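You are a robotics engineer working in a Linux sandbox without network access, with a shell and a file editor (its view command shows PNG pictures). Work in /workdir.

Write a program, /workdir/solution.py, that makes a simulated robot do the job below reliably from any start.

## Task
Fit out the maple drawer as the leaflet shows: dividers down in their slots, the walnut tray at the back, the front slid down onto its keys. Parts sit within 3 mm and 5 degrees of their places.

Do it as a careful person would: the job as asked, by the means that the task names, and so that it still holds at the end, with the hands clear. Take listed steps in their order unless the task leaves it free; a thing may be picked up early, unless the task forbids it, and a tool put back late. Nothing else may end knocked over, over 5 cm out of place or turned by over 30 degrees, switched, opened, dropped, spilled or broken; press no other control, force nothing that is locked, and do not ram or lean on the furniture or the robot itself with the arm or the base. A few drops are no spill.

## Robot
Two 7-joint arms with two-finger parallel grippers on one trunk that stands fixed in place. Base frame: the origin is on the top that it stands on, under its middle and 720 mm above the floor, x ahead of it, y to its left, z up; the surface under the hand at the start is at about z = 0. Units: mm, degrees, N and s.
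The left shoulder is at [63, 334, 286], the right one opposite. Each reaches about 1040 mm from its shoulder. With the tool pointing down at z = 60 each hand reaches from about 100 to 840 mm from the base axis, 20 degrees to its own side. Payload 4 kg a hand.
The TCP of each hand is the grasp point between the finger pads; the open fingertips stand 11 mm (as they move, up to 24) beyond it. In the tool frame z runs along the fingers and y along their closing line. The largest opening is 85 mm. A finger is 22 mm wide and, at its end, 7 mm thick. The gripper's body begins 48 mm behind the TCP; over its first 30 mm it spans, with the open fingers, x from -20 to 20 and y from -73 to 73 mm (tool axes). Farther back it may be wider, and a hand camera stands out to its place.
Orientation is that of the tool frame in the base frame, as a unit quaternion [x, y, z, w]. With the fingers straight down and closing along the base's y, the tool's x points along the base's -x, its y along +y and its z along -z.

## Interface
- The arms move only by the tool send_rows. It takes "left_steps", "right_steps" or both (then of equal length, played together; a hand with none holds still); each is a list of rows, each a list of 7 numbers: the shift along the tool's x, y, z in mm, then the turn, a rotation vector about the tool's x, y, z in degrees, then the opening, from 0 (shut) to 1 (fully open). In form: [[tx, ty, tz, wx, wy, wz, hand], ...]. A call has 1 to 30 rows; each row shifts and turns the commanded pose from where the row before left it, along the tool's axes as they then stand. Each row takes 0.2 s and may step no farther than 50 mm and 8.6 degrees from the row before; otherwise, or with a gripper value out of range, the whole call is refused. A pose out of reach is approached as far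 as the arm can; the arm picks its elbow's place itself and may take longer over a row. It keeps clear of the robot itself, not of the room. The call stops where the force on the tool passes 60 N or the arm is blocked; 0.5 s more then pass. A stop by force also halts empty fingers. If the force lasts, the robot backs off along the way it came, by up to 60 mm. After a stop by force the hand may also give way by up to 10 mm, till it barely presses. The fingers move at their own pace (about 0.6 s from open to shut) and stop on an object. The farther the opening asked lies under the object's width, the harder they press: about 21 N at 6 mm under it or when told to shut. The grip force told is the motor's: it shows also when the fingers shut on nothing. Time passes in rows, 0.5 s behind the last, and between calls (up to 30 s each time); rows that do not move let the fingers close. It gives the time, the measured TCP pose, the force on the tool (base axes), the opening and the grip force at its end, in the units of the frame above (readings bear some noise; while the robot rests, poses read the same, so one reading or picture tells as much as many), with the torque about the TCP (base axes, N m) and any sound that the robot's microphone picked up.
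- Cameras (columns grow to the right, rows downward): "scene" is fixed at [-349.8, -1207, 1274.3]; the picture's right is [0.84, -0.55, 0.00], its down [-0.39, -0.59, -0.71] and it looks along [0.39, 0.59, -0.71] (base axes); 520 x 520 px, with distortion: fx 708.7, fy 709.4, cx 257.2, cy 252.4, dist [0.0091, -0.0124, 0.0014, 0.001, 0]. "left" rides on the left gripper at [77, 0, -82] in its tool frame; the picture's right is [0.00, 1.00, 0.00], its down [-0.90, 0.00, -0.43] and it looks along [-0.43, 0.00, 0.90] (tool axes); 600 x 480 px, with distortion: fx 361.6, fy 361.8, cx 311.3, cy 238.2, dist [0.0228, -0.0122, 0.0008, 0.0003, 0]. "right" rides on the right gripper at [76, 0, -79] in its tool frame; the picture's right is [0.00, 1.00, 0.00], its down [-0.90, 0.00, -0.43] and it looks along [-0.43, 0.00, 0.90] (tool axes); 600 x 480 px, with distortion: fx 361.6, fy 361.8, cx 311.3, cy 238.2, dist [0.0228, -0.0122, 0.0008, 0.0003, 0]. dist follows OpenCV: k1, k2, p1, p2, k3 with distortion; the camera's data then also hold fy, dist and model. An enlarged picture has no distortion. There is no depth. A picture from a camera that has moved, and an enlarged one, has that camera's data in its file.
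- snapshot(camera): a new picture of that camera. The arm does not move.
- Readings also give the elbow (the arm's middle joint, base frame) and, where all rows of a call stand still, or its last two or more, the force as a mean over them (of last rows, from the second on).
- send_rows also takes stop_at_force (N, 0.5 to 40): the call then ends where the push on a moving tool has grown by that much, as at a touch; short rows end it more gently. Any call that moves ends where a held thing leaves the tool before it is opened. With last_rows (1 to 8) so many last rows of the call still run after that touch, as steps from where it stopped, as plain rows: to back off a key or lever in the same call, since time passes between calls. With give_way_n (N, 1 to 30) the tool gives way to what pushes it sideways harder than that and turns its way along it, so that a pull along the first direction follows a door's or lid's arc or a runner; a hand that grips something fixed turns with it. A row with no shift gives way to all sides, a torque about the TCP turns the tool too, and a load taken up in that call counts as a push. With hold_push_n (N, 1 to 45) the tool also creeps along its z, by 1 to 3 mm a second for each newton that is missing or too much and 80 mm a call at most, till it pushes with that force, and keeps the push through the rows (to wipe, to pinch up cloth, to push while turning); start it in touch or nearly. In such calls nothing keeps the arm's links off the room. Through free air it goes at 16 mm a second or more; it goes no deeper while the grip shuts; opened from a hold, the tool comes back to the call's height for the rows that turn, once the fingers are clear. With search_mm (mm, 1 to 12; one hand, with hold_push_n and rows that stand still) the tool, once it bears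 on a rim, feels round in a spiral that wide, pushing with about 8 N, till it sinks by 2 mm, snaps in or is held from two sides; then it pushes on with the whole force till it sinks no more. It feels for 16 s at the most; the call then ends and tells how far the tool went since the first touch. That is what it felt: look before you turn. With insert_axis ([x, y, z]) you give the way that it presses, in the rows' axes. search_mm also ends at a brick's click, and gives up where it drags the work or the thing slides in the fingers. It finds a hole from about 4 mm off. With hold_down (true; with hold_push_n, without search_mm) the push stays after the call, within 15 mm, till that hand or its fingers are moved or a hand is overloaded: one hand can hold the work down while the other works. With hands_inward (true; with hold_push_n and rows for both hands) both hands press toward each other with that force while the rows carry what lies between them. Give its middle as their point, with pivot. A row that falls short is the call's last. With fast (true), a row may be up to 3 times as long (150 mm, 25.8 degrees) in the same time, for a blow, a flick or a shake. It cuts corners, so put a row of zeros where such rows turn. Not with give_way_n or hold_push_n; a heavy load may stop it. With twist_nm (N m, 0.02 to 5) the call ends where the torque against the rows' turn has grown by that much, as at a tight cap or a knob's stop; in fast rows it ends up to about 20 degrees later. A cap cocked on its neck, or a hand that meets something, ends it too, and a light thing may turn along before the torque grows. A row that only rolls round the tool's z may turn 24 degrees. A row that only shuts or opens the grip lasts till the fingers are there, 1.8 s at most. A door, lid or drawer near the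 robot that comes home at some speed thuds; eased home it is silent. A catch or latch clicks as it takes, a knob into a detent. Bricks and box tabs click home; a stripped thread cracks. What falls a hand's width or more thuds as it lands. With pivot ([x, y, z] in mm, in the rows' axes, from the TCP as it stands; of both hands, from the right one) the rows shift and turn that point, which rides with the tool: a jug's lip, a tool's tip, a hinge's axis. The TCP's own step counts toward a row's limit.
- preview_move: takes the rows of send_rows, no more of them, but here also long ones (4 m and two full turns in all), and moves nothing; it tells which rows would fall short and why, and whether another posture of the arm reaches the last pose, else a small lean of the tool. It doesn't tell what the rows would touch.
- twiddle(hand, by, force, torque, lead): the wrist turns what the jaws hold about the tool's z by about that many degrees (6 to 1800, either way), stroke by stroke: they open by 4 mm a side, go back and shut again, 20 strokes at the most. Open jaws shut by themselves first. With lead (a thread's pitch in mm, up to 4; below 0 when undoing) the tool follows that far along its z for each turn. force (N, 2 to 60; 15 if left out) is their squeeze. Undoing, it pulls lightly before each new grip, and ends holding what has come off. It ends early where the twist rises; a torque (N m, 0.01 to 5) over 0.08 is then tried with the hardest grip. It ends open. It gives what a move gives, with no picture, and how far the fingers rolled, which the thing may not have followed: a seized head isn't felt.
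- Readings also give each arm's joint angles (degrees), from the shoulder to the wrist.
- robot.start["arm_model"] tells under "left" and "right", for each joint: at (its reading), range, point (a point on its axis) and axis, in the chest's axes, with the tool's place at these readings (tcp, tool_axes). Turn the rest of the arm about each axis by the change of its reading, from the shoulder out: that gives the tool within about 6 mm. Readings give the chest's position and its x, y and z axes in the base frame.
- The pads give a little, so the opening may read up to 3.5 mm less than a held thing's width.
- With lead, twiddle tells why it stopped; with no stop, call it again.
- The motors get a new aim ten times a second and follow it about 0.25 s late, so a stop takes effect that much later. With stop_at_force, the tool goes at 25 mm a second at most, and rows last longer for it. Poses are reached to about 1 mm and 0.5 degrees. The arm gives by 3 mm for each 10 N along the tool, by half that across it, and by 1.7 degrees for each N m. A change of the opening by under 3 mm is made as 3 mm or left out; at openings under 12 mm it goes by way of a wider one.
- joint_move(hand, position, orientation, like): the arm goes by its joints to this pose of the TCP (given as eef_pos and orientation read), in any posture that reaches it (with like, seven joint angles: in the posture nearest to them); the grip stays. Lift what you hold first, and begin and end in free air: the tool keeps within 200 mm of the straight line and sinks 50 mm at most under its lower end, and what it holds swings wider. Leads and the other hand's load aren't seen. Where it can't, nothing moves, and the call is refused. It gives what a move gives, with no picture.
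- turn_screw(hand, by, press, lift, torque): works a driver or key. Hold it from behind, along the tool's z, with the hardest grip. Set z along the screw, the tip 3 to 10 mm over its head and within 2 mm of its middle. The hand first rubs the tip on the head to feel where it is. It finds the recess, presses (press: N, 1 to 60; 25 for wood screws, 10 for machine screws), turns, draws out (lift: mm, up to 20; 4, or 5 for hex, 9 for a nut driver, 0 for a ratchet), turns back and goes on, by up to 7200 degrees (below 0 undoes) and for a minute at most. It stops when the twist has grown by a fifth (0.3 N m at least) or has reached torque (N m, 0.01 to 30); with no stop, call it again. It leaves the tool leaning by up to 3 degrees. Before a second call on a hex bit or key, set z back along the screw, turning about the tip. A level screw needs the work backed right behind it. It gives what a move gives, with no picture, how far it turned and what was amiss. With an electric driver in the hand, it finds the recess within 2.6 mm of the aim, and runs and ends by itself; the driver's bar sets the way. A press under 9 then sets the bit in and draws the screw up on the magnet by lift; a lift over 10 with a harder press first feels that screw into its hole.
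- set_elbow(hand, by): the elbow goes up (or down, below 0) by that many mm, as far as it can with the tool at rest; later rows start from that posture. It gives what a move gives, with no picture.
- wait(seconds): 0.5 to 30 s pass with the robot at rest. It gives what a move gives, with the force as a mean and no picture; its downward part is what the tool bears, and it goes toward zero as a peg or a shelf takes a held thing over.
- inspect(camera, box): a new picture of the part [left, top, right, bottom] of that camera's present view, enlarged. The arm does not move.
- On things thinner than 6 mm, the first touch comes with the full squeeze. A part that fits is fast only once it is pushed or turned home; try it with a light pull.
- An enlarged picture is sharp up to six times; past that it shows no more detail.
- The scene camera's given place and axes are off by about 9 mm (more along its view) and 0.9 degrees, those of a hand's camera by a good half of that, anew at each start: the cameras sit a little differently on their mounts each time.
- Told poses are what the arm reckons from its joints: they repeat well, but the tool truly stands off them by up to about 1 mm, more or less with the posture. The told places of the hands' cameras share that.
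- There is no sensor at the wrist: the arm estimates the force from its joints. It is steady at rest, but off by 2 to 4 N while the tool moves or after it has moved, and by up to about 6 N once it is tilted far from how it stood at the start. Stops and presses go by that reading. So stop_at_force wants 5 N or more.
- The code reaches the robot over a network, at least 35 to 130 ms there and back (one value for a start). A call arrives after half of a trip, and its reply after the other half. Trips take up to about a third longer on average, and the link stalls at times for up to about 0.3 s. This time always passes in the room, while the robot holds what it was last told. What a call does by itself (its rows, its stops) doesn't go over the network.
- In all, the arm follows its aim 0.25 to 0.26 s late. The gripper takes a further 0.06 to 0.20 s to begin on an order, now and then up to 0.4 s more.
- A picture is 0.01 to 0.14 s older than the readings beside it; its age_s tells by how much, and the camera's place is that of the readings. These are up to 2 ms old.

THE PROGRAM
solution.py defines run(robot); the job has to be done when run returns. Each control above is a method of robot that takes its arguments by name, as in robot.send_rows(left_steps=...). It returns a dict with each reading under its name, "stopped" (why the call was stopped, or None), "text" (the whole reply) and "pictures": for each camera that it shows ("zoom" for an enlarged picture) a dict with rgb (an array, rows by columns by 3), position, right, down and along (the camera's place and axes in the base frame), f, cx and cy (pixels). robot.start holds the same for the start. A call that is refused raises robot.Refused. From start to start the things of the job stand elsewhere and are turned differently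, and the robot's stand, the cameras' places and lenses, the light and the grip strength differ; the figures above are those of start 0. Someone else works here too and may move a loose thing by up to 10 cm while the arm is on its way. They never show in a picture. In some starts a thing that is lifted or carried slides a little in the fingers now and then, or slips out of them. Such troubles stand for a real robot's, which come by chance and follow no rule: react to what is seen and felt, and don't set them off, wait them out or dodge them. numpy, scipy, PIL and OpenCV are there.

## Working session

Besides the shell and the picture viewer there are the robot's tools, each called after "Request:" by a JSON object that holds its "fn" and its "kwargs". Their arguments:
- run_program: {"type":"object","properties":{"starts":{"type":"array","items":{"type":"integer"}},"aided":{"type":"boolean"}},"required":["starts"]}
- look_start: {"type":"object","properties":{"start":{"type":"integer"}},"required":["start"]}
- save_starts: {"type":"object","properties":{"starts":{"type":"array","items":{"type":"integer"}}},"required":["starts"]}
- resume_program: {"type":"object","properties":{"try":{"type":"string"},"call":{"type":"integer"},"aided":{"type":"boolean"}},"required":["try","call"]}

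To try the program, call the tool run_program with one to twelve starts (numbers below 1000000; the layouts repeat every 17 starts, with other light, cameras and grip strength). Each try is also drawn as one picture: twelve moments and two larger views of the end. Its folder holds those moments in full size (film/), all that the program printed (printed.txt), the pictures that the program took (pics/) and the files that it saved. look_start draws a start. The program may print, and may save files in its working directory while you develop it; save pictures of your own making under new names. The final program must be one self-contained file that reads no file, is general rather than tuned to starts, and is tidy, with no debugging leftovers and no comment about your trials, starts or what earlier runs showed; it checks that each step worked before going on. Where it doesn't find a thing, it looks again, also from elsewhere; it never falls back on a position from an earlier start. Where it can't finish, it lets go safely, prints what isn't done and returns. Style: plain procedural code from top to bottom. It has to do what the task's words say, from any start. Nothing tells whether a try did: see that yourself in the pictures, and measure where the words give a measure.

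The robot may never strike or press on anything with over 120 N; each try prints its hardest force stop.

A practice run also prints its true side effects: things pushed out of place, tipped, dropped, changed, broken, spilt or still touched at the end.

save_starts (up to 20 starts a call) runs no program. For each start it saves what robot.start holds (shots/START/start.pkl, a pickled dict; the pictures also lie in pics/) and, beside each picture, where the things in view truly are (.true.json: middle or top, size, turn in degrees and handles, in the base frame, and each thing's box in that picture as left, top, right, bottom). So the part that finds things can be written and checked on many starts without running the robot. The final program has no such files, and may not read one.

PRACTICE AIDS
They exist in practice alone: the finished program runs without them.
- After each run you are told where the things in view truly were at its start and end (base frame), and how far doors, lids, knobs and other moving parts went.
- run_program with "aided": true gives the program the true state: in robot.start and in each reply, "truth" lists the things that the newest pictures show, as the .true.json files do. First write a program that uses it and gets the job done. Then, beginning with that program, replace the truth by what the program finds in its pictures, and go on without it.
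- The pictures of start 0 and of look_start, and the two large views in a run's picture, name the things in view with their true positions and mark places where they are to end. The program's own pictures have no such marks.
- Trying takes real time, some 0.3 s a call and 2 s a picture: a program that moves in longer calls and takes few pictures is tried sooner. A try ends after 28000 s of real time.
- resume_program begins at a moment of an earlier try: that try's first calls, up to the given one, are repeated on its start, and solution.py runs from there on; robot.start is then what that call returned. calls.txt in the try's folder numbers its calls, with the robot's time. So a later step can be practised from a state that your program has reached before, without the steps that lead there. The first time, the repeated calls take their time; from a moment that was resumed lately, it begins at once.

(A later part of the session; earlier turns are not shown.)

View /tmp/all_scene.png

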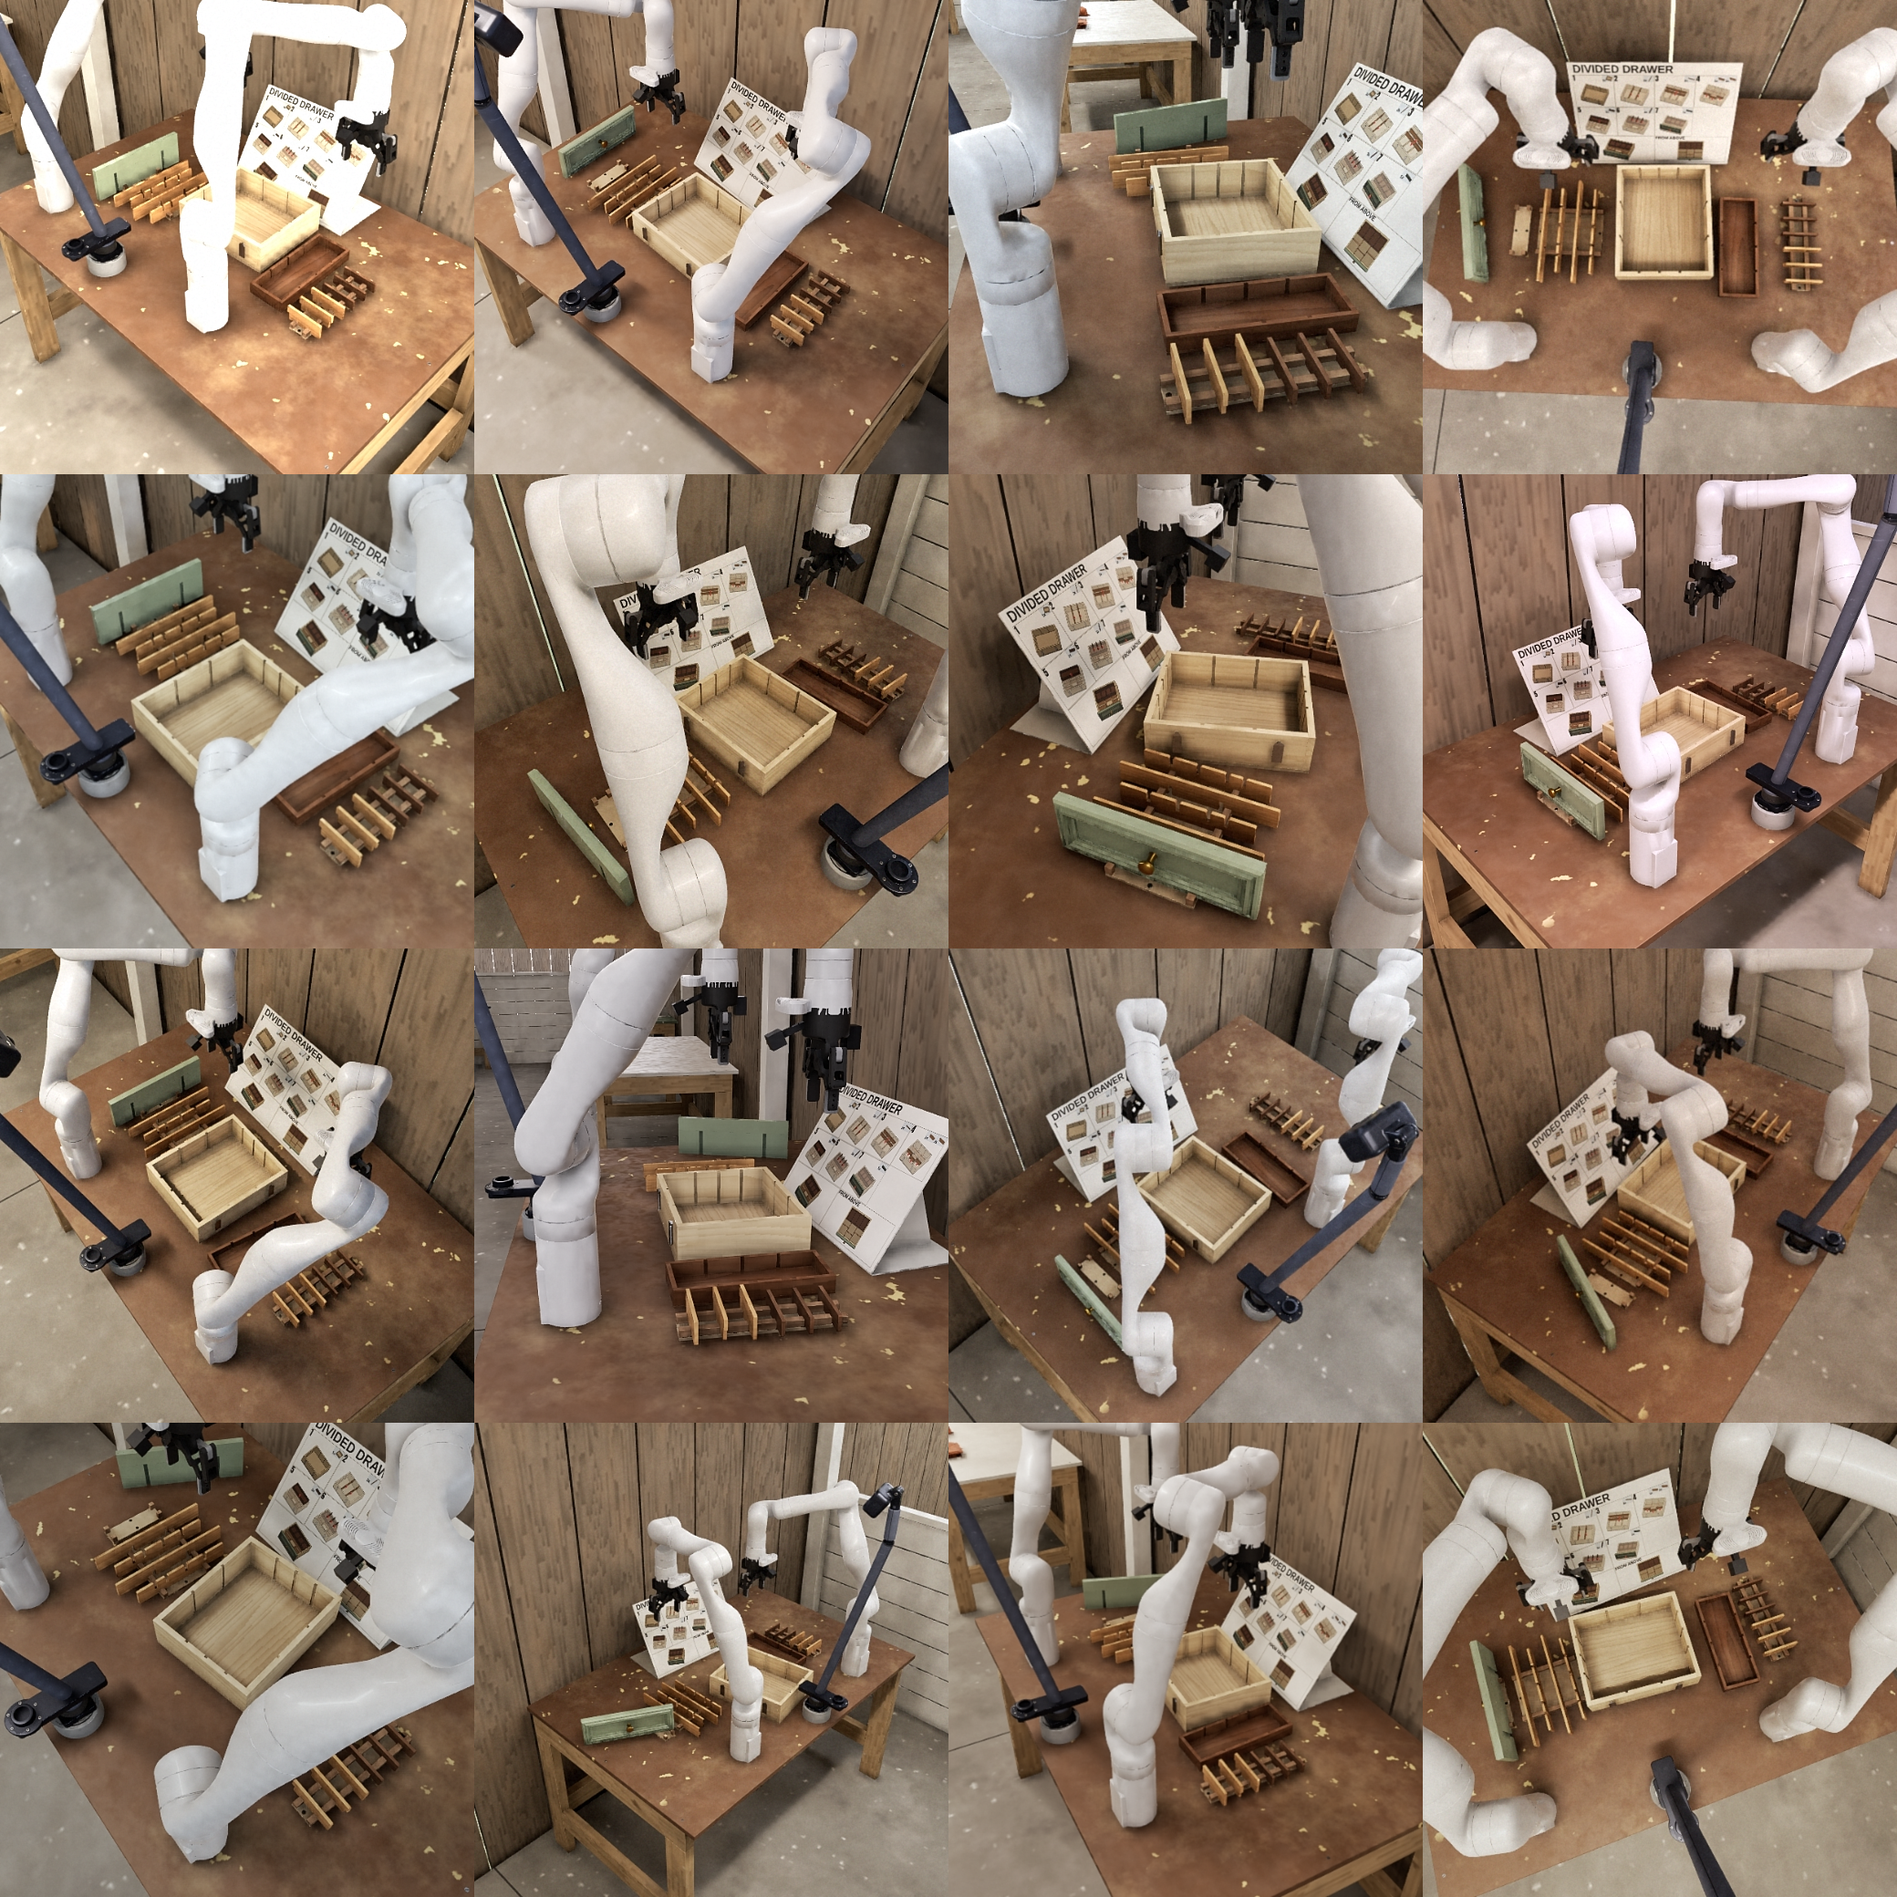

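```bash
mkdir -p /workdir/dev && cd /workdir && cat > dev/lib0.py <<'EOF'
import numpy as np, cv2, json, pickle
from scipy.spatial.transform import Rotation as Rot

class S: pass

def pose_of(r, hand):
    return np.array(r[hand+'_eef_pos'], float), Rot.from_quat(r[hand+'_orientation']).as_matrix()

def down(yaw, pitch=0.0):
    # yaw 0: as at the start
    return Rot.from_euler('z', yaw, degrees=True).as_matrix() @ np.diag([-1.,1,-1]) @ Rot.from_euler('y', pitch, degrees=True).as_matrix()

def rows_to(p0,R0,p1,R1,op,step=40.,turn=8.):
    rv = Rot.from_matrix(R0.T@R1).as_rotvec(degrees=True)
    n = int(max(1,np.ceil(np.linalg.norm(p1-p0)/step),np.ceil(np.linalg.norm(rv)/turn)))
    rows=[];R=R0
    for i in range(n):
        rows.append([*(R.T@(p1-p0)/n), *(rv/n), op])
        R = R@Rot.from_rotvec(rv/n,degrees=True).as_matrix()
    return [[float(x) for x in r] for r in rows]

def go(robot,hand,p,R,op=1.0,**kw):
    p0,R0=pose_of(S.r,hand)
    rows=rows_to(p0,R0,np.array(p,float),R,op)
    for i in range(0,len(rows),30):
        S.r=robot.send_rows(**{hand+'_steps':rows[i:i+30]},**kw)
        if S.r['stopped']: print('stopped',S.r['stopped'])
    return S.r

def save(name,pic):
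    cv2.imwrite(name+'.png',pic['rgb'][:,:,::-1])
    json.dump({k:(v.tolist() if hasattr(v,'tolist') else v) for k,v in pic.items() if k!='rgb'},open(name+'.json','w'))
EOF
cat dev/lib0.py > solution.py; cat >> solution.py <<'EOF'

def run(robot):
    S.r=robot.start
    print(robot.start.get('truth'))
    r=robot.inspect(camera='scene',box=[150,60,360,190]); print(r['text']); print(r.keys(), r['pictures'].keys(), {k:v for k,v in r['pictures']['zoom'].items() if k!='rgb'})
    r=go(robot,'right',[400,-400,350],down(0)); print(r['text'], r['pictures'].keys())
    r=go(robot,'left',[400,50,300],down(0,-20)); print(r['text'])
    r=robot.snapshot(camera='left'); print(r['text'])
    r=go(robot,'left',[400,-7,330],down(0,20))
    r=robot.snapshot(camera='left'); print(r['text'])
EOF
```

```text
(no output)
```

Request:
{"fn": "run_program", "kwargs": {"starts": [4], "aided": true}}

```text
start 4: the program ran to its end; ended at 5 s after 6 calls; force stops 0; side effects: none; picture: runs/003_start4/film.png
truly, at the start (base frame, mm): maple drawer box middle [384.0, -44.0, 43.0], turned 2.0 degrees; long divider middle [355.0, 150.0, 26.0], turned 0.0 degrees; long divider middle [355.0, 240.0, 26.0], turned 0.0 degrees; cross divider middle [355.0, 195.0, 26.0], turned 0.0 degrees; cross divider middle [355.0, 285.0, 26.0], turned 0.0 degrees; side divider middle [240.0, -415.0, 26.0], turned -90.0 degrees; side divider middle [326.0, -415.0, 26.0], turned -90.0 degrees; middle divider middle [283.0, -415.0, 26.0], turned -90.0 degrees; walnut top tray middle [329.0, -248.0, 17.0], turned 0.0 degrees; walnut slat middle [369.0, -415.0, 20.0], turned -90.0 degrees; walnut slat middle [412.0, -415.0, 20.0], turned -90.0 degrees; walnut slat middle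 [455.0, -415.0, 20.0], turned -90.0 degrees; sage drawer front middle [362.0, 460.0, 53.0], turned 11.0 degrees; drawer leaflet middle [665.0, -7.0, 133.0], turned -88.0 degrees
truly, at the end (base frame, mm): maple drawer box middle [384.0, -44.0, 43.0], turned 2.0 degrees; long divider middle [355.0, 150.0, 26.0], turned 0.0 degrees; long divider middle [355.0, 240.0, 26.0], turned 0.0 degrees; cross divider middle [355.0, 195.0, 26.0], turned 0.0 degrees; cross divider middle [355.0, 285.0, 26.0], turned 0.0 degrees; side divider middle [240.0, -415.0, 26.0], turned -90.0 degrees; side divider middle [326.0, -415.0, 26.0], turned -90.0 degrees; middle divider middle [283.0, -415.0, 26.0], turned -90.0 degrees; walnut top tray middle [329.0, -248.0, 17.0], turned 0.0 degrees; walnut slat middle [369.0, -415.0, 20.0], turned -90.0 degrees; walnut slat middle [412.0, -415.0, 20.0], turned -90.0 degrees; walnut slat middle [455.0, -415.0, 20.0], turned -90.0 degrees; drawer leaflet middle [665.0, -7.0, 133.0], turned -88.0 degrees
34.0]}, {'name': 'walnut slat', 'centre': [412.0, -415.0, 20.0], 'size': [95.0, 6.0, 28.0], 'yaw': -90.0, 'tilt': 0, 'foot_top_z': [6.0, 34.0]}, {'name': 'walnut slat', 'centre': [455.0, -415.0, 20.0], 'size': [95.0, 6.0, 28.0], 'yaw': -90.0, 'tilt': 0, 'foot_top_z': [6.0, 34.0]}, {'name': 'sage drawer front', 'centre': [362.0, 460.0, 53.0], 'size': [310.0, 40.0, 105.0], 'yaw': 11.0, 'tilt': 0, 'foot_top_z': [0.0, 105.0]}, {'name': 'drawer leaflet', 'centre': [665.0, -7.0, 133.0], 'size': [420.0, 193.0, 265.0], 'yaw': -88.0, 'tilt': 0, 'foot_top_z': [0.0, 265.0]}]
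2.48 times; it has an f, cx and cy of its own
dict_keys(['stopped', 'text', '2.48 times; it has an f, cx and cy of its own', 'truth', 'pictures']) dict_keys(['zoom']) {'position': array([ 113.7,  -31.6, 1145.1]), 'right': array([ 0.0381, -0.9993,  0.    ]), 'down': array([-0.9744, -0.0372, -0.2217]), 'along': array([ 0.2215,  0.0085, -0.9751]), 'f': 1137.3, 'cx': 265.7, 'cy': 575.3, 'age_s': 0.085}
t: 1.3
left_eef_pos: [430.1, 162.7, 358.2]
left_orientation: [0.0, 1.0, 0.0, 0.0]
left_ft_force: [1.0, -0.9, -0.7]
left_ft_torque: [0.14, 0.14, 0.0]
left_opening: 85.2
left_grip_force: 0.1
left_joint angles: [-2.3, 16.0, -36.1, 81.4, 9.4, 85.5, 146.6]
left_elbow: [171.9, 340.8, 691.0]
right_eef_pos: [399.5, -399.7, 350.2]
right_orientation: [0.0, 1.0, 0.002, 0.002]
right_ft_force: [1.5, 0.2, 1.1]
right_ft_torque: [-0.14, 0.3, 0.03]
right_opening: 85.2
right_grip_force: 0.0
right_joint angles: [-72.1, 29.6, -94.1, 92.0, 29.4, 90.1, 157.6]
right_elbow: [109.9, -526.0, 655.0]
right joints allow a turn about the tool's z of: [360.0, -50.0]
chest position: [-0.1, -0.2, 285.9]
chest axes: [[1.0, -0.0001, 0.0], [0.0001, 1.0, 0.0], [0.0, 0.0, 1.0]] dict_keys([])
t: 2.7
left_eef_pos: [399.9, 50.0, 300.9]
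left_orientation: [0.0, 0.985, 0.002, 0.174]
left_ft_force: [-0.2, 1.8, -1.1]
left_ft_torque: [-0.36, 0.02, -0.1]
left_opening: 85.2
left_grip_force: 0.2
left_joint angles: [22.1, 12.4, -34.1, 99.7, 26.9, 60.9, 113.7]
left_elbow: [143.0, 303.1, 697.8]
right_eef_pos: [399.8, -399.7, 350.3]
right_orientation: [0.0, 1.0, 0.0, 0.0]
right_ft_force: [1.0, 0.4, 0.8]
right_ft_torque: [-0.17, 0.07, -0.04]
right_opening: 85.2
right_grip_force: 0.2
right_joint angles: [-71.6, 29.6, -93.8, 91.8, 29.5, 90.3, 157.5]
right_elbow: [111.8, -526.0, 655.2]
left joints allow a turn about the tool's z of: [100.0, -300.0]
chest position: [-0.1, -0.2, 285.9]
chest axes: [[1.0, 0.0, 0.0], [0.0, 1.0, 0.0], [0.0, 0.0, 1.0]]
taken
taken
```

```bash
cd /workdir; ls -R runs/003_start4; cat runs/003_start4/calls.txt | cut -c1-300
```

```text
runs/003_start4:
calls.txt
film
film.png
pics
printed.txt
solution.py

runs/003_start4/film:
00_0s.png
01_0s.png
02_0s.png
03_0s.png
04_0s.png
05_0s.png
06_5s.png
07_5s.png
08_5s.png
09_5s.png
10_5s.png
11_5s.png

runs/003_start4/pics:
000_left.json
000_left.png
000_right.json
000_right.png
000_scene.json
000_scene.png
001_zoom.json
001_zoom.png
004_left.json
004_left.png
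006_left.json
006_left.png
1 0.1 s inspect
2 1.3 s send_rows
3 2.7 s send_rows
4 2.8 s snapshot
5 4.5 s send_rows
6 4.6 s snapshot
```

View /workdir/runs/003_start4/film.png

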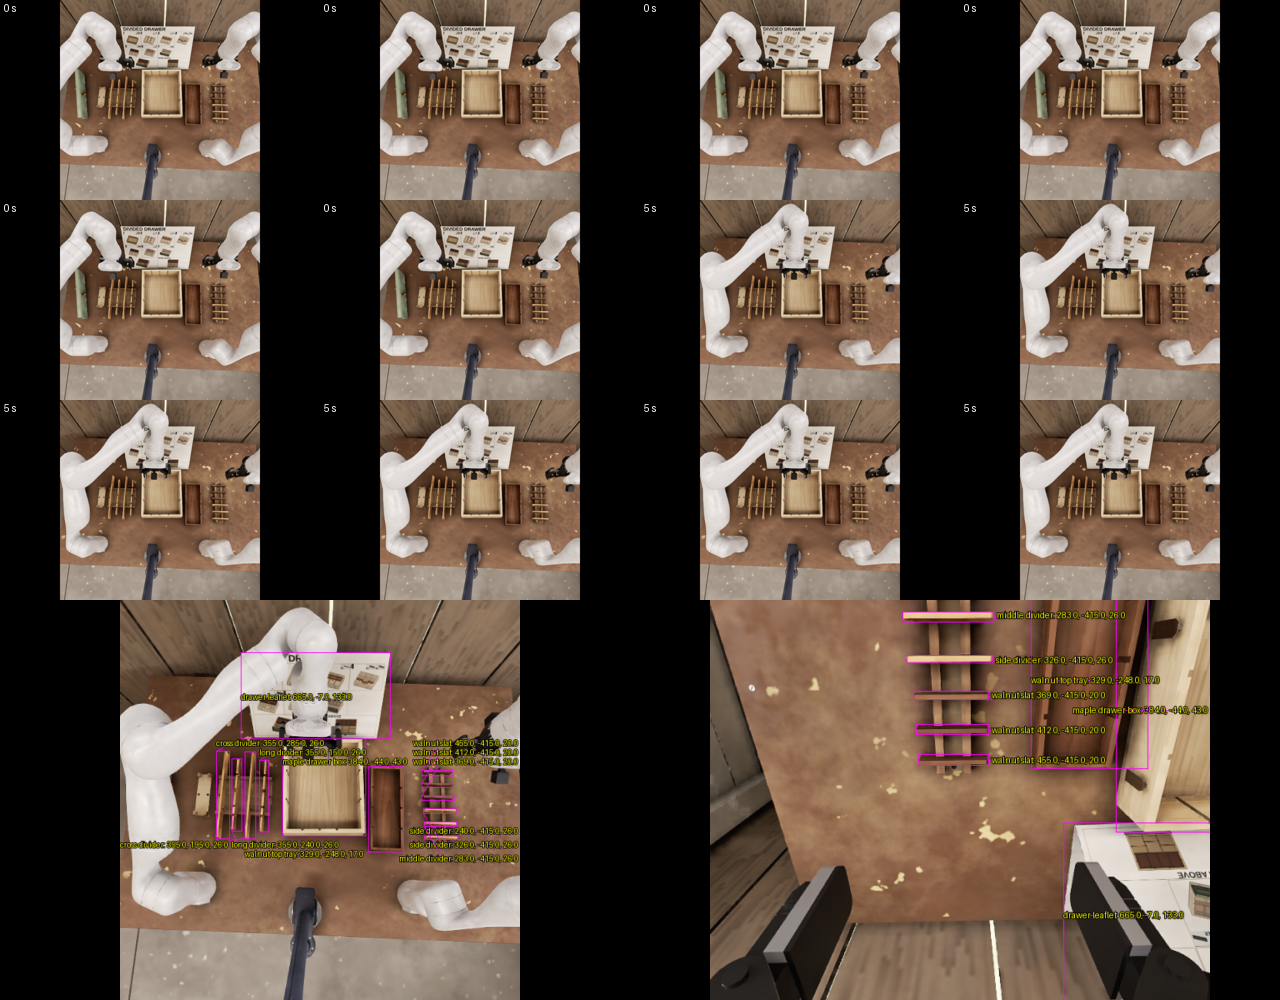

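View /workdir/runs/003_start4/pics/001_zoom.png

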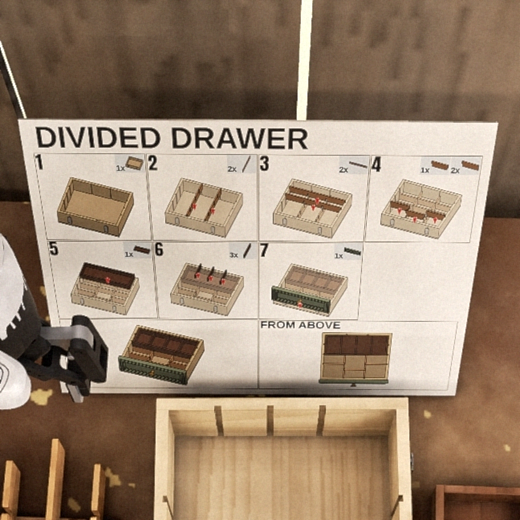

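View /workdir/runs/003_start4/pics/004_left.png

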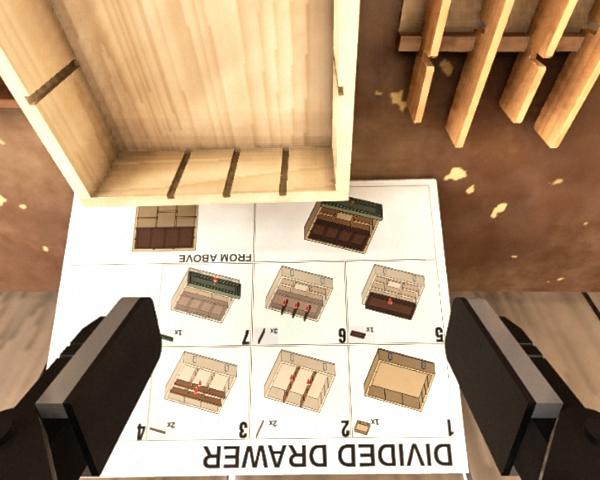

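View /workdir/runs/003_start4/pics/006_left.png

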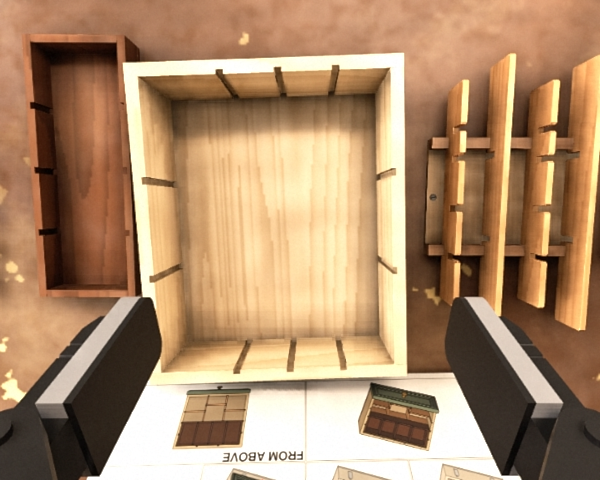

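```bash
cd /workdir; cat dev/lib0.py > solution.py; cat >> solution.py <<'EOF'

def proj(pic,P):
    d=np.array(P,float)-pic['position']
    return np.array([pic['cx']+pic['f']*d@pic['right']/(d@pic['along']),pic['cy']+pic['f']*d@pic['down']/(d@pic['along'])])

def run(robot):
    S.r=robot.start
    go(robot,'right',[400,-400,350],down(0))
    go(robot,'left',[400,50,300],down(0,-20))
    p=robot.snapshot(camera='left')['pictures']['left']; save('a0',p)
    for i,(u,v) in enumerate([(398,378),(298,381),(200,381),(390,292),(300,295),(205,295),(343,228),(167,228)]):
        z=robot.inspect(camera='left',box=[u-55,v-44,u+55,v+44])['pictures']['zoom']; save(f'leaf{i}',z)
    go(robot,'left',[400,-100,300],down(0,-20))
    p=robot.snapshot(camera='left')['pictures']['left']; save('a1',p)
    for i,(u,v) in enumerate([(240,381)]):
        z=robot.inspect(camera='left',box=[u-70,v-56,u+70,v+56])['pictures']['zoom']; save(f'leafb{i}',z)
    go(robot,'left',[400,200,300],down(0,0))
    go(robot,'left',[355,220,250],down(90,0))
    p=robot.snapshot(camera='left')['pictures']['left']; save('b0',p)
    go(robot,'left',[355,150,200],down(90,-20))
    p=robot.snapshot(camera='left')['pictures']['left']; save('b1',p)
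    go(robot,'left',[355,320,250],down(90,-20))
    p=robot.snapshot(camera='left')['pictures']['left']; save('b2',p)
    go(robot,'right',[330,-400,200],down(0,0))
    p=robot.snapshot(camera='right')['pictures']['right']; save('c0',p)
    go(robot,'right',[200,-415,120],down(0,-25))
    p=robot.snapshot(camera='right')['pictures']['right']; save('c1',p)
    go(robot,'right',[330,-330,200],down(0,0))
    go(robot,'right',[380,-330,200],down(90,-10))
    p=robot.snapshot(camera='right')['pictures']['right']; save('c2',p)
    print(S.r['text'])
EOF
```

```text
(no output)
```

Request:
{"fn": "run_program", "kwargs": {"starts": [4]}}

```text
start 4: the program ran to its end; ended at 24 s after 28 calls; force stops 0; side effects: none; picture: runs/004_start4/film.png
truly, at the start (base frame, mm): maple drawer box middle [384.0, -44.0, 43.0], turned 2.0 degrees; long divider middle [355.0, 150.0, 26.0], turned 0.0 degrees; long divider middle [355.0, 240.0, 26.0], turned 0.0 degrees; cross divider middle [355.0, 195.0, 26.0], turned 0.0 degrees; cross divider middle [355.0, 285.0, 26.0], turned 0.0 degrees; side divider middle [240.0, -415.0, 26.0], turned -90.0 degrees; side divider middle [326.0, -415.0, 26.0], turned -90.0 degrees; middle divider middle [283.0, -415.0, 26.0], turned -90.0 degrees; walnut top tray middle [329.0, -248.0, 17.0], turned 0.0 degrees; walnut slat middle [369.0, -415.0, 20.0], turned -90.0 degrees; walnut slat middle [412.0, -415.0, 20.0], turned -90.0 degrees; walnut slat middle [455.0, -415.0, 20.0], turned -90.0 degrees; sage drawer front middle [362.0, 460.0, 53.0], turned 11.0 degrees; drawer leaflet middle [665.0, -7.0, 133.0], turned -88.0 degrees
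truly, at the end (base frame, mm): maple drawer box middle [384.0, -44.0, 43.0], turned 2.0 degrees; long divider middle [355.0, 150.0, 26.0], turned 0.0 degrees; long divider middle [355.0, 240.0, 26.0], turned 0.0 degrees; cross divider middle [355.0, 195.0, 26.0], turned 0.0 degrees; cross divider middle [355.0, 285.0, 26.0], turned 0.0 degrees; side divider middle [240.0, -415.0, 26.0], turned -90.0 degrees; side divider middle [326.0, -415.0, 26.0], turned -90.0 degrees; middle divider middle [283.0, -415.0, 26.0], turned -90.0 degrees; walnut top tray middle [329.0, -248.0, 17.0], turned 0.0 degrees; walnut slat middle [369.0, -415.0, 20.0], turned -90.0 degrees; walnut slat middle [412.0, -415.0, 20.0], turned -90.0 degrees; walnut slat middle [455.0, -415.0, 20.0], turned -90.0 degrees; sage drawer front middle [362.0, 460.0, 53.0], turned 11.0 degrees; drawer leaflet middle [665.0, -7.0, 133.0], turned -88.0 degrees
t: 24.0
left_eef_pos: [355.0, 319.0, 248.9]
left_orientation: [-0.696, 0.697, 0.121, 0.123]
left_ft_force: [-0.4, -2.2, -2.0]
left_ft_torque: [0.34, -0.1, 0.1]
left_opening: 85.2
left_grip_force: 0.1
left_joint angles: [11.6, 7.0, -10.7, 114.5, 21.3, 67.8, 58.0]
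left_elbow: [110.0, 325.2, 703.9]
right_eef_pos: [373.8, -328.3, 199.0]
right_orientation: [-0.652, 0.754, 0.058, 0.06]
right_ft_force: [-0.8, -1.1, 0.3]
right_ft_torque: [-0.01, -0.11, 0.02]
right_opening: 85.2
right_grip_force: 0.0
right_joint angles: [-42.8, 87.2, -135.3, 118.4, 61.9, 117.4, 175.5]
right_elbow: [356.9, -627.0, 310.8]
right hand out of reach, approached as far as the arm can: row 12 (row 12: joint 6, 7 at its end (1 is at the shoulder); short by 5.0 mm and 7.0 degrees)
right joints allow a turn about the tool's z of: [360.0, 0.0]
chest position: [-0.1, -0.2, 285.9]
chest axes: [[1.0, 0.0001, 0.0], [-0.0001, 1.0, 0.0], [0.0, 0.0, 1.0]]
```

```bash
cd /workdir; ls runs/004_start4; cat > dev/mont.py <<'EOF'
import sys
from PIL import Image
def mont(files,out,cols=3,rot=0,scale=1.0):
    ims=[Image.open(f).convert('RGB').rotate(rot,expand=True) for f in files]
    ims=[i.resize((int(i.width*scale),int(i.height*scale)),Image.LANCZOS) for i in ims]
    w=max(i.width for i in ims);h=max(i.height for i in ims)
    W=Image.new('RGB',(w*cols,h*((len(ims)+cols-1)//cols)))
    for k,i in enumerate(ims): W.paste(i,((k%cols)*w,(k//cols)*h))
    W.save(out)
if __name__=='__main__':
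    mont(sys.argv[5:],sys.argv[1],int(sys.argv[2]),int(sys.argv[3]),float(sys.argv[4]))
EOF
cd runs/004_start4; python3 ../../dev/mont.py /tmp/m1.png 3 180 1 leaf0.png leaf1.png leaf2.png leafb0.png leaf3.png leaf4.png leaf5.png leaf6.png leaf7.png;  python3 ../../dev/mont.py /tmp/m2.png 3 180 1 b0.png b1.png b2.png c0.png c1.png c2.png
```

```text
a0.json
a0.png
a1.json
a1.png
b0.json
b0.png
b1.json
b1.png
b2.json
b2.png
c0.json
c0.png
c1.json
c1.png
c2.json
c2.png
calls.txt
film
film.png
leaf0.json
leaf0.png
leaf1.json
leaf1.png
leaf2.json
leaf2.png
leaf3.json
leaf3.png
leaf4.json
leaf4.png
leaf5.json
leaf5.png
leaf6.json
leaf6.png
leaf7.json
leaf7.png
leafb0.json
leafb0.png
pics
printed.txt
solution.py
```

View /tmp/m1.png

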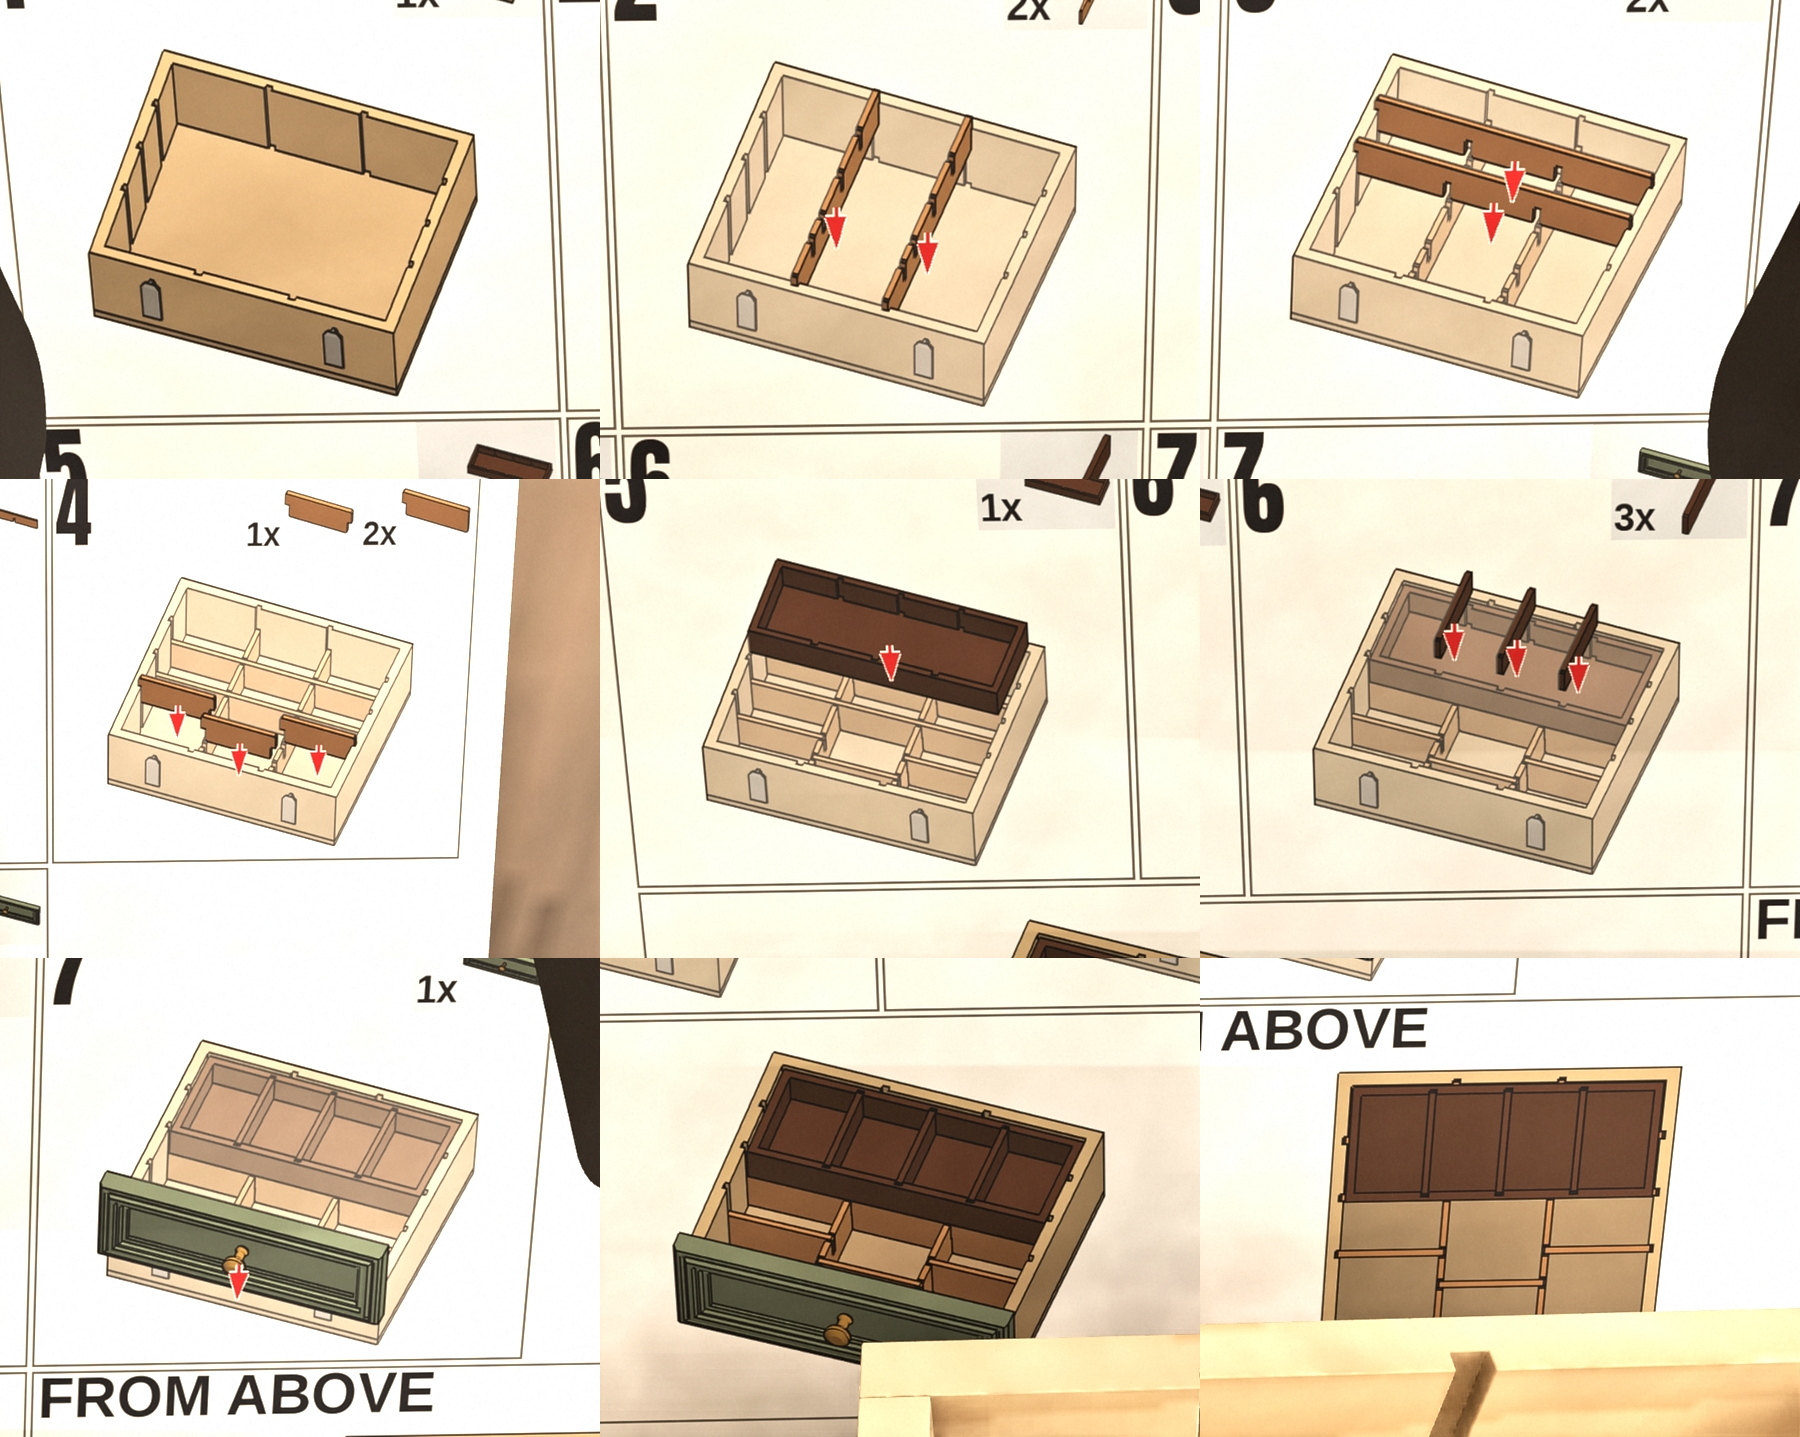

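View /tmp/m2.png

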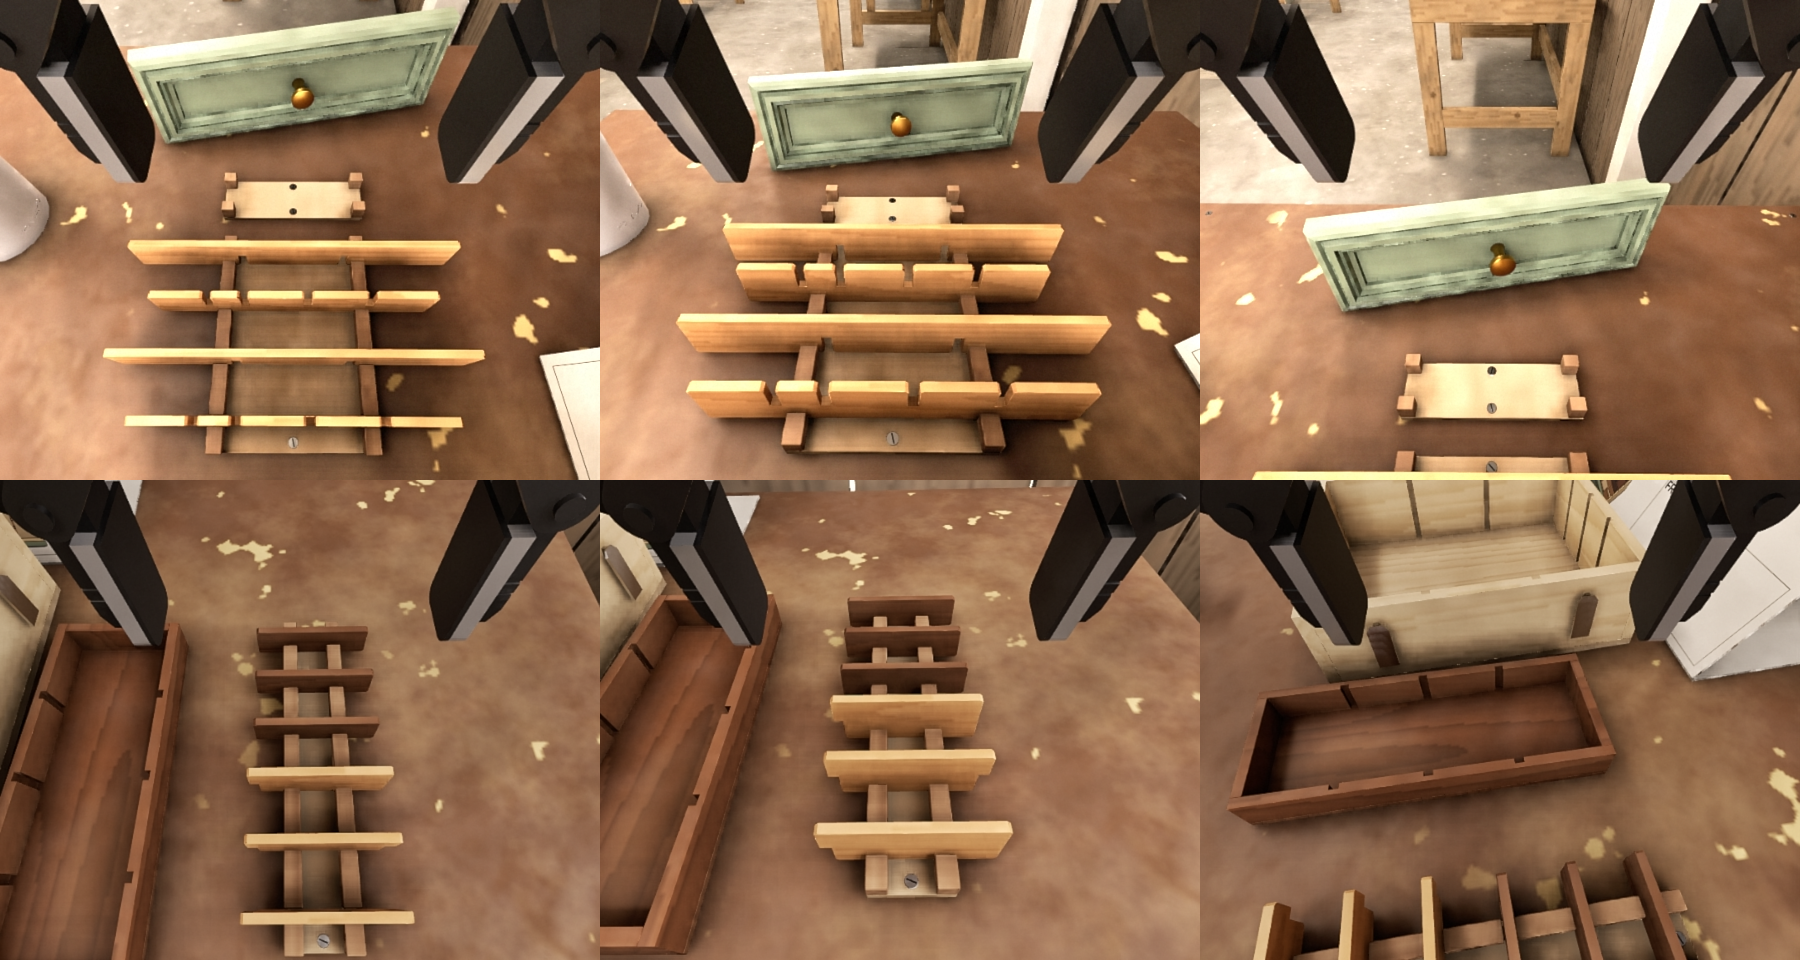

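```bash
cd /workdir; cat >> dev/lib0.py <<'EOF'

def proj(pic,P):
    d=np.array(P,float)-pic['position']
    return np.array([pic['cx']+pic['f']*d@pic['right']/(d@pic['along']),pic['cy']+pic['f']*d@pic['down']/(d@pic['along'])])

SHOTS=[]
def shot(robot,hand,name,zooms=(),half=50):
    r=robot.wait(seconds=0.5); S.r=r
    p=robot.snapshot(camera=hand)['pictures'][hand]
    rd={k:v for k,v in r.items() if k.startswith(hand)}
    SHOTS.append(dict(name=name,hand=hand,pic=p,read=rd)); save(name,p)
    for i,P in enumerate(zooms):
        u,v=proj(p,P); u=int(np.clip(u,half,600-half)); v=int(np.clip(v,half*.8,480-half*.8))
        z=robot.inspect(camera=hand,box=[u-half,int(v-half*.8),u+half,int(v+half*.8)])['pictures']['zoom']
        SHOTS.append(dict(name=f'{name}_z{i}',hand=hand,pic=z,read=rd)); save(f'{name}_z{i}',z)
    pickle.dump(SHOTS,open('shots.pkl','wb'))
    return p

def aim(target,yaw,pitch,dist):
    R=down(yaw,pitch)
    d=np.array([-np.sin(np.radians(17)),0,np.cos(np.radians(17))])
    return np.array(target,float)-R@(np.array([77,0,-82.])+dist*d),R
EOF
cat dev/lib0.py > solution.py; cat >> solution.py <<'EOF'

def run(robot):
    S.r=robot.start
    B=np.array([384,-44,85.]); Rb=Rot.from_euler('z',2,degrees=True).as_matrix()
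    W=lambda x,y,z: np.array([B[0],B[1],0])+Rb@np.array([x,y,z],float)
    go(robot,'right',[300,-560,380],down(-30))
    k=0
    for yaw,pitch,dist in [(0,17,380),(0,17,300),(0,0,330),(0,35,330),(45,17,380),(90,17,330),(90,0,330),(90,35,330),(135,17,380),(180,17,330),(180,0,330),(225,17,380),(270,17,330)]:
        go(robot,'left',*aim(B,yaw,pitch,dist))
        print(yaw,pitch,dist,S.r['left_joint angles'],S.r['left_eef_pos'],[l for l in S.r['text'].split('\n') if 'reach' in l])
        shot(robot,'left',f'L{k:02d}'); k+=1
    go(robot,'left',*aim(B,135,17,380))
    go(robot,'left',*aim(W(46,114,85),90,0,190))
    shot(robot,'left','slotA',[W(46,114,85),W(46,114,8)])
    go(robot,'left',*aim(W(0,0,300),90,0,190))
    go(robot,'left',*aim([355,150,46],90,-20,250))
    shot(robot,'left','long',[[240,150,26],[295,150,30],[470,150,26],[400,195,20],[215,195,26]])
    go(robot,'left',*aim([355,220,46],90,17,300))
    shot(robot,'left','longtop',[[240,150,46],[295,150,46],[470,150,46]])
    go(robot,'left',*aim([362,460,105],101,17,300))
    shot(robot,'left','fronttop',[[362,460,105],[262,440,105]])
    go(robot,'left',*aim([362,460,105],191,17,350))
    go(robot,'left',*aim([362,460,55],281,-25,300))
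    shot(robot,'left','frontback',[[362+88,460+17+10,70],[362+88,460+17+10,10],[362-88,460-17+10,70]])
    print(S.r['text'])
    go(robot,'left',[400,450,380],down(180))
    k=0
    for yaw,pitch,dist in [(0,17,380),(0,17,300),(0,0,330),(0,35,330),(-45,17,380),(-90,17,330),(-90,0,330),(-90,35,330),(-135,17,380),(-180,17,330),(-180,0,330),(-225,17,380),(-270,17,330)]:
        go(robot,'right',*aim(B,yaw,pitch,dist))
        print(yaw,pitch,dist,S.r['right_joint angles'],S.r['right_eef_pos'],[l for l in S.r['text'].split('\n') if 'reach' in l])
        shot(robot,'right',f'R{k:02d}'); k+=1
    go(robot,'right',*aim(W(0,-128,45),-270,-25,300))
    shot(robot,'right','keys',[W(100,-130,45),W(-100,-130,45)])
    go(robot,'right',*aim(W(100,-128,85),-270,17,220))
    shot(robot,'right','keystop',[W(100,-130,65)])
    go(robot,'right',*aim([329,-248,33],-270,17,300))
    shot(robot,'right','tray',[[329,-290,33],[329,-200,33]])
    go(robot,'right',*aim([329,-415,33],-180,17,300))
    shot(robot,'right','rack')
    go(robot,'right',*aim([412,-415,33],-180,-25,220))
    shot(robot,'right','slats',[[455,-415+40,20],[326,-415+40,26]])
    go(robot,'right',*aim([329,-415,33],-90,17,300))
    go(robot,'right',*aim([240,-415,33],0,-15,220))
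    shot(robot,'right','shorts',[[240,-415+40,26],[240,-415-40,26],[283,-415+40,26]])
EOF
```

```text
(no output)
```

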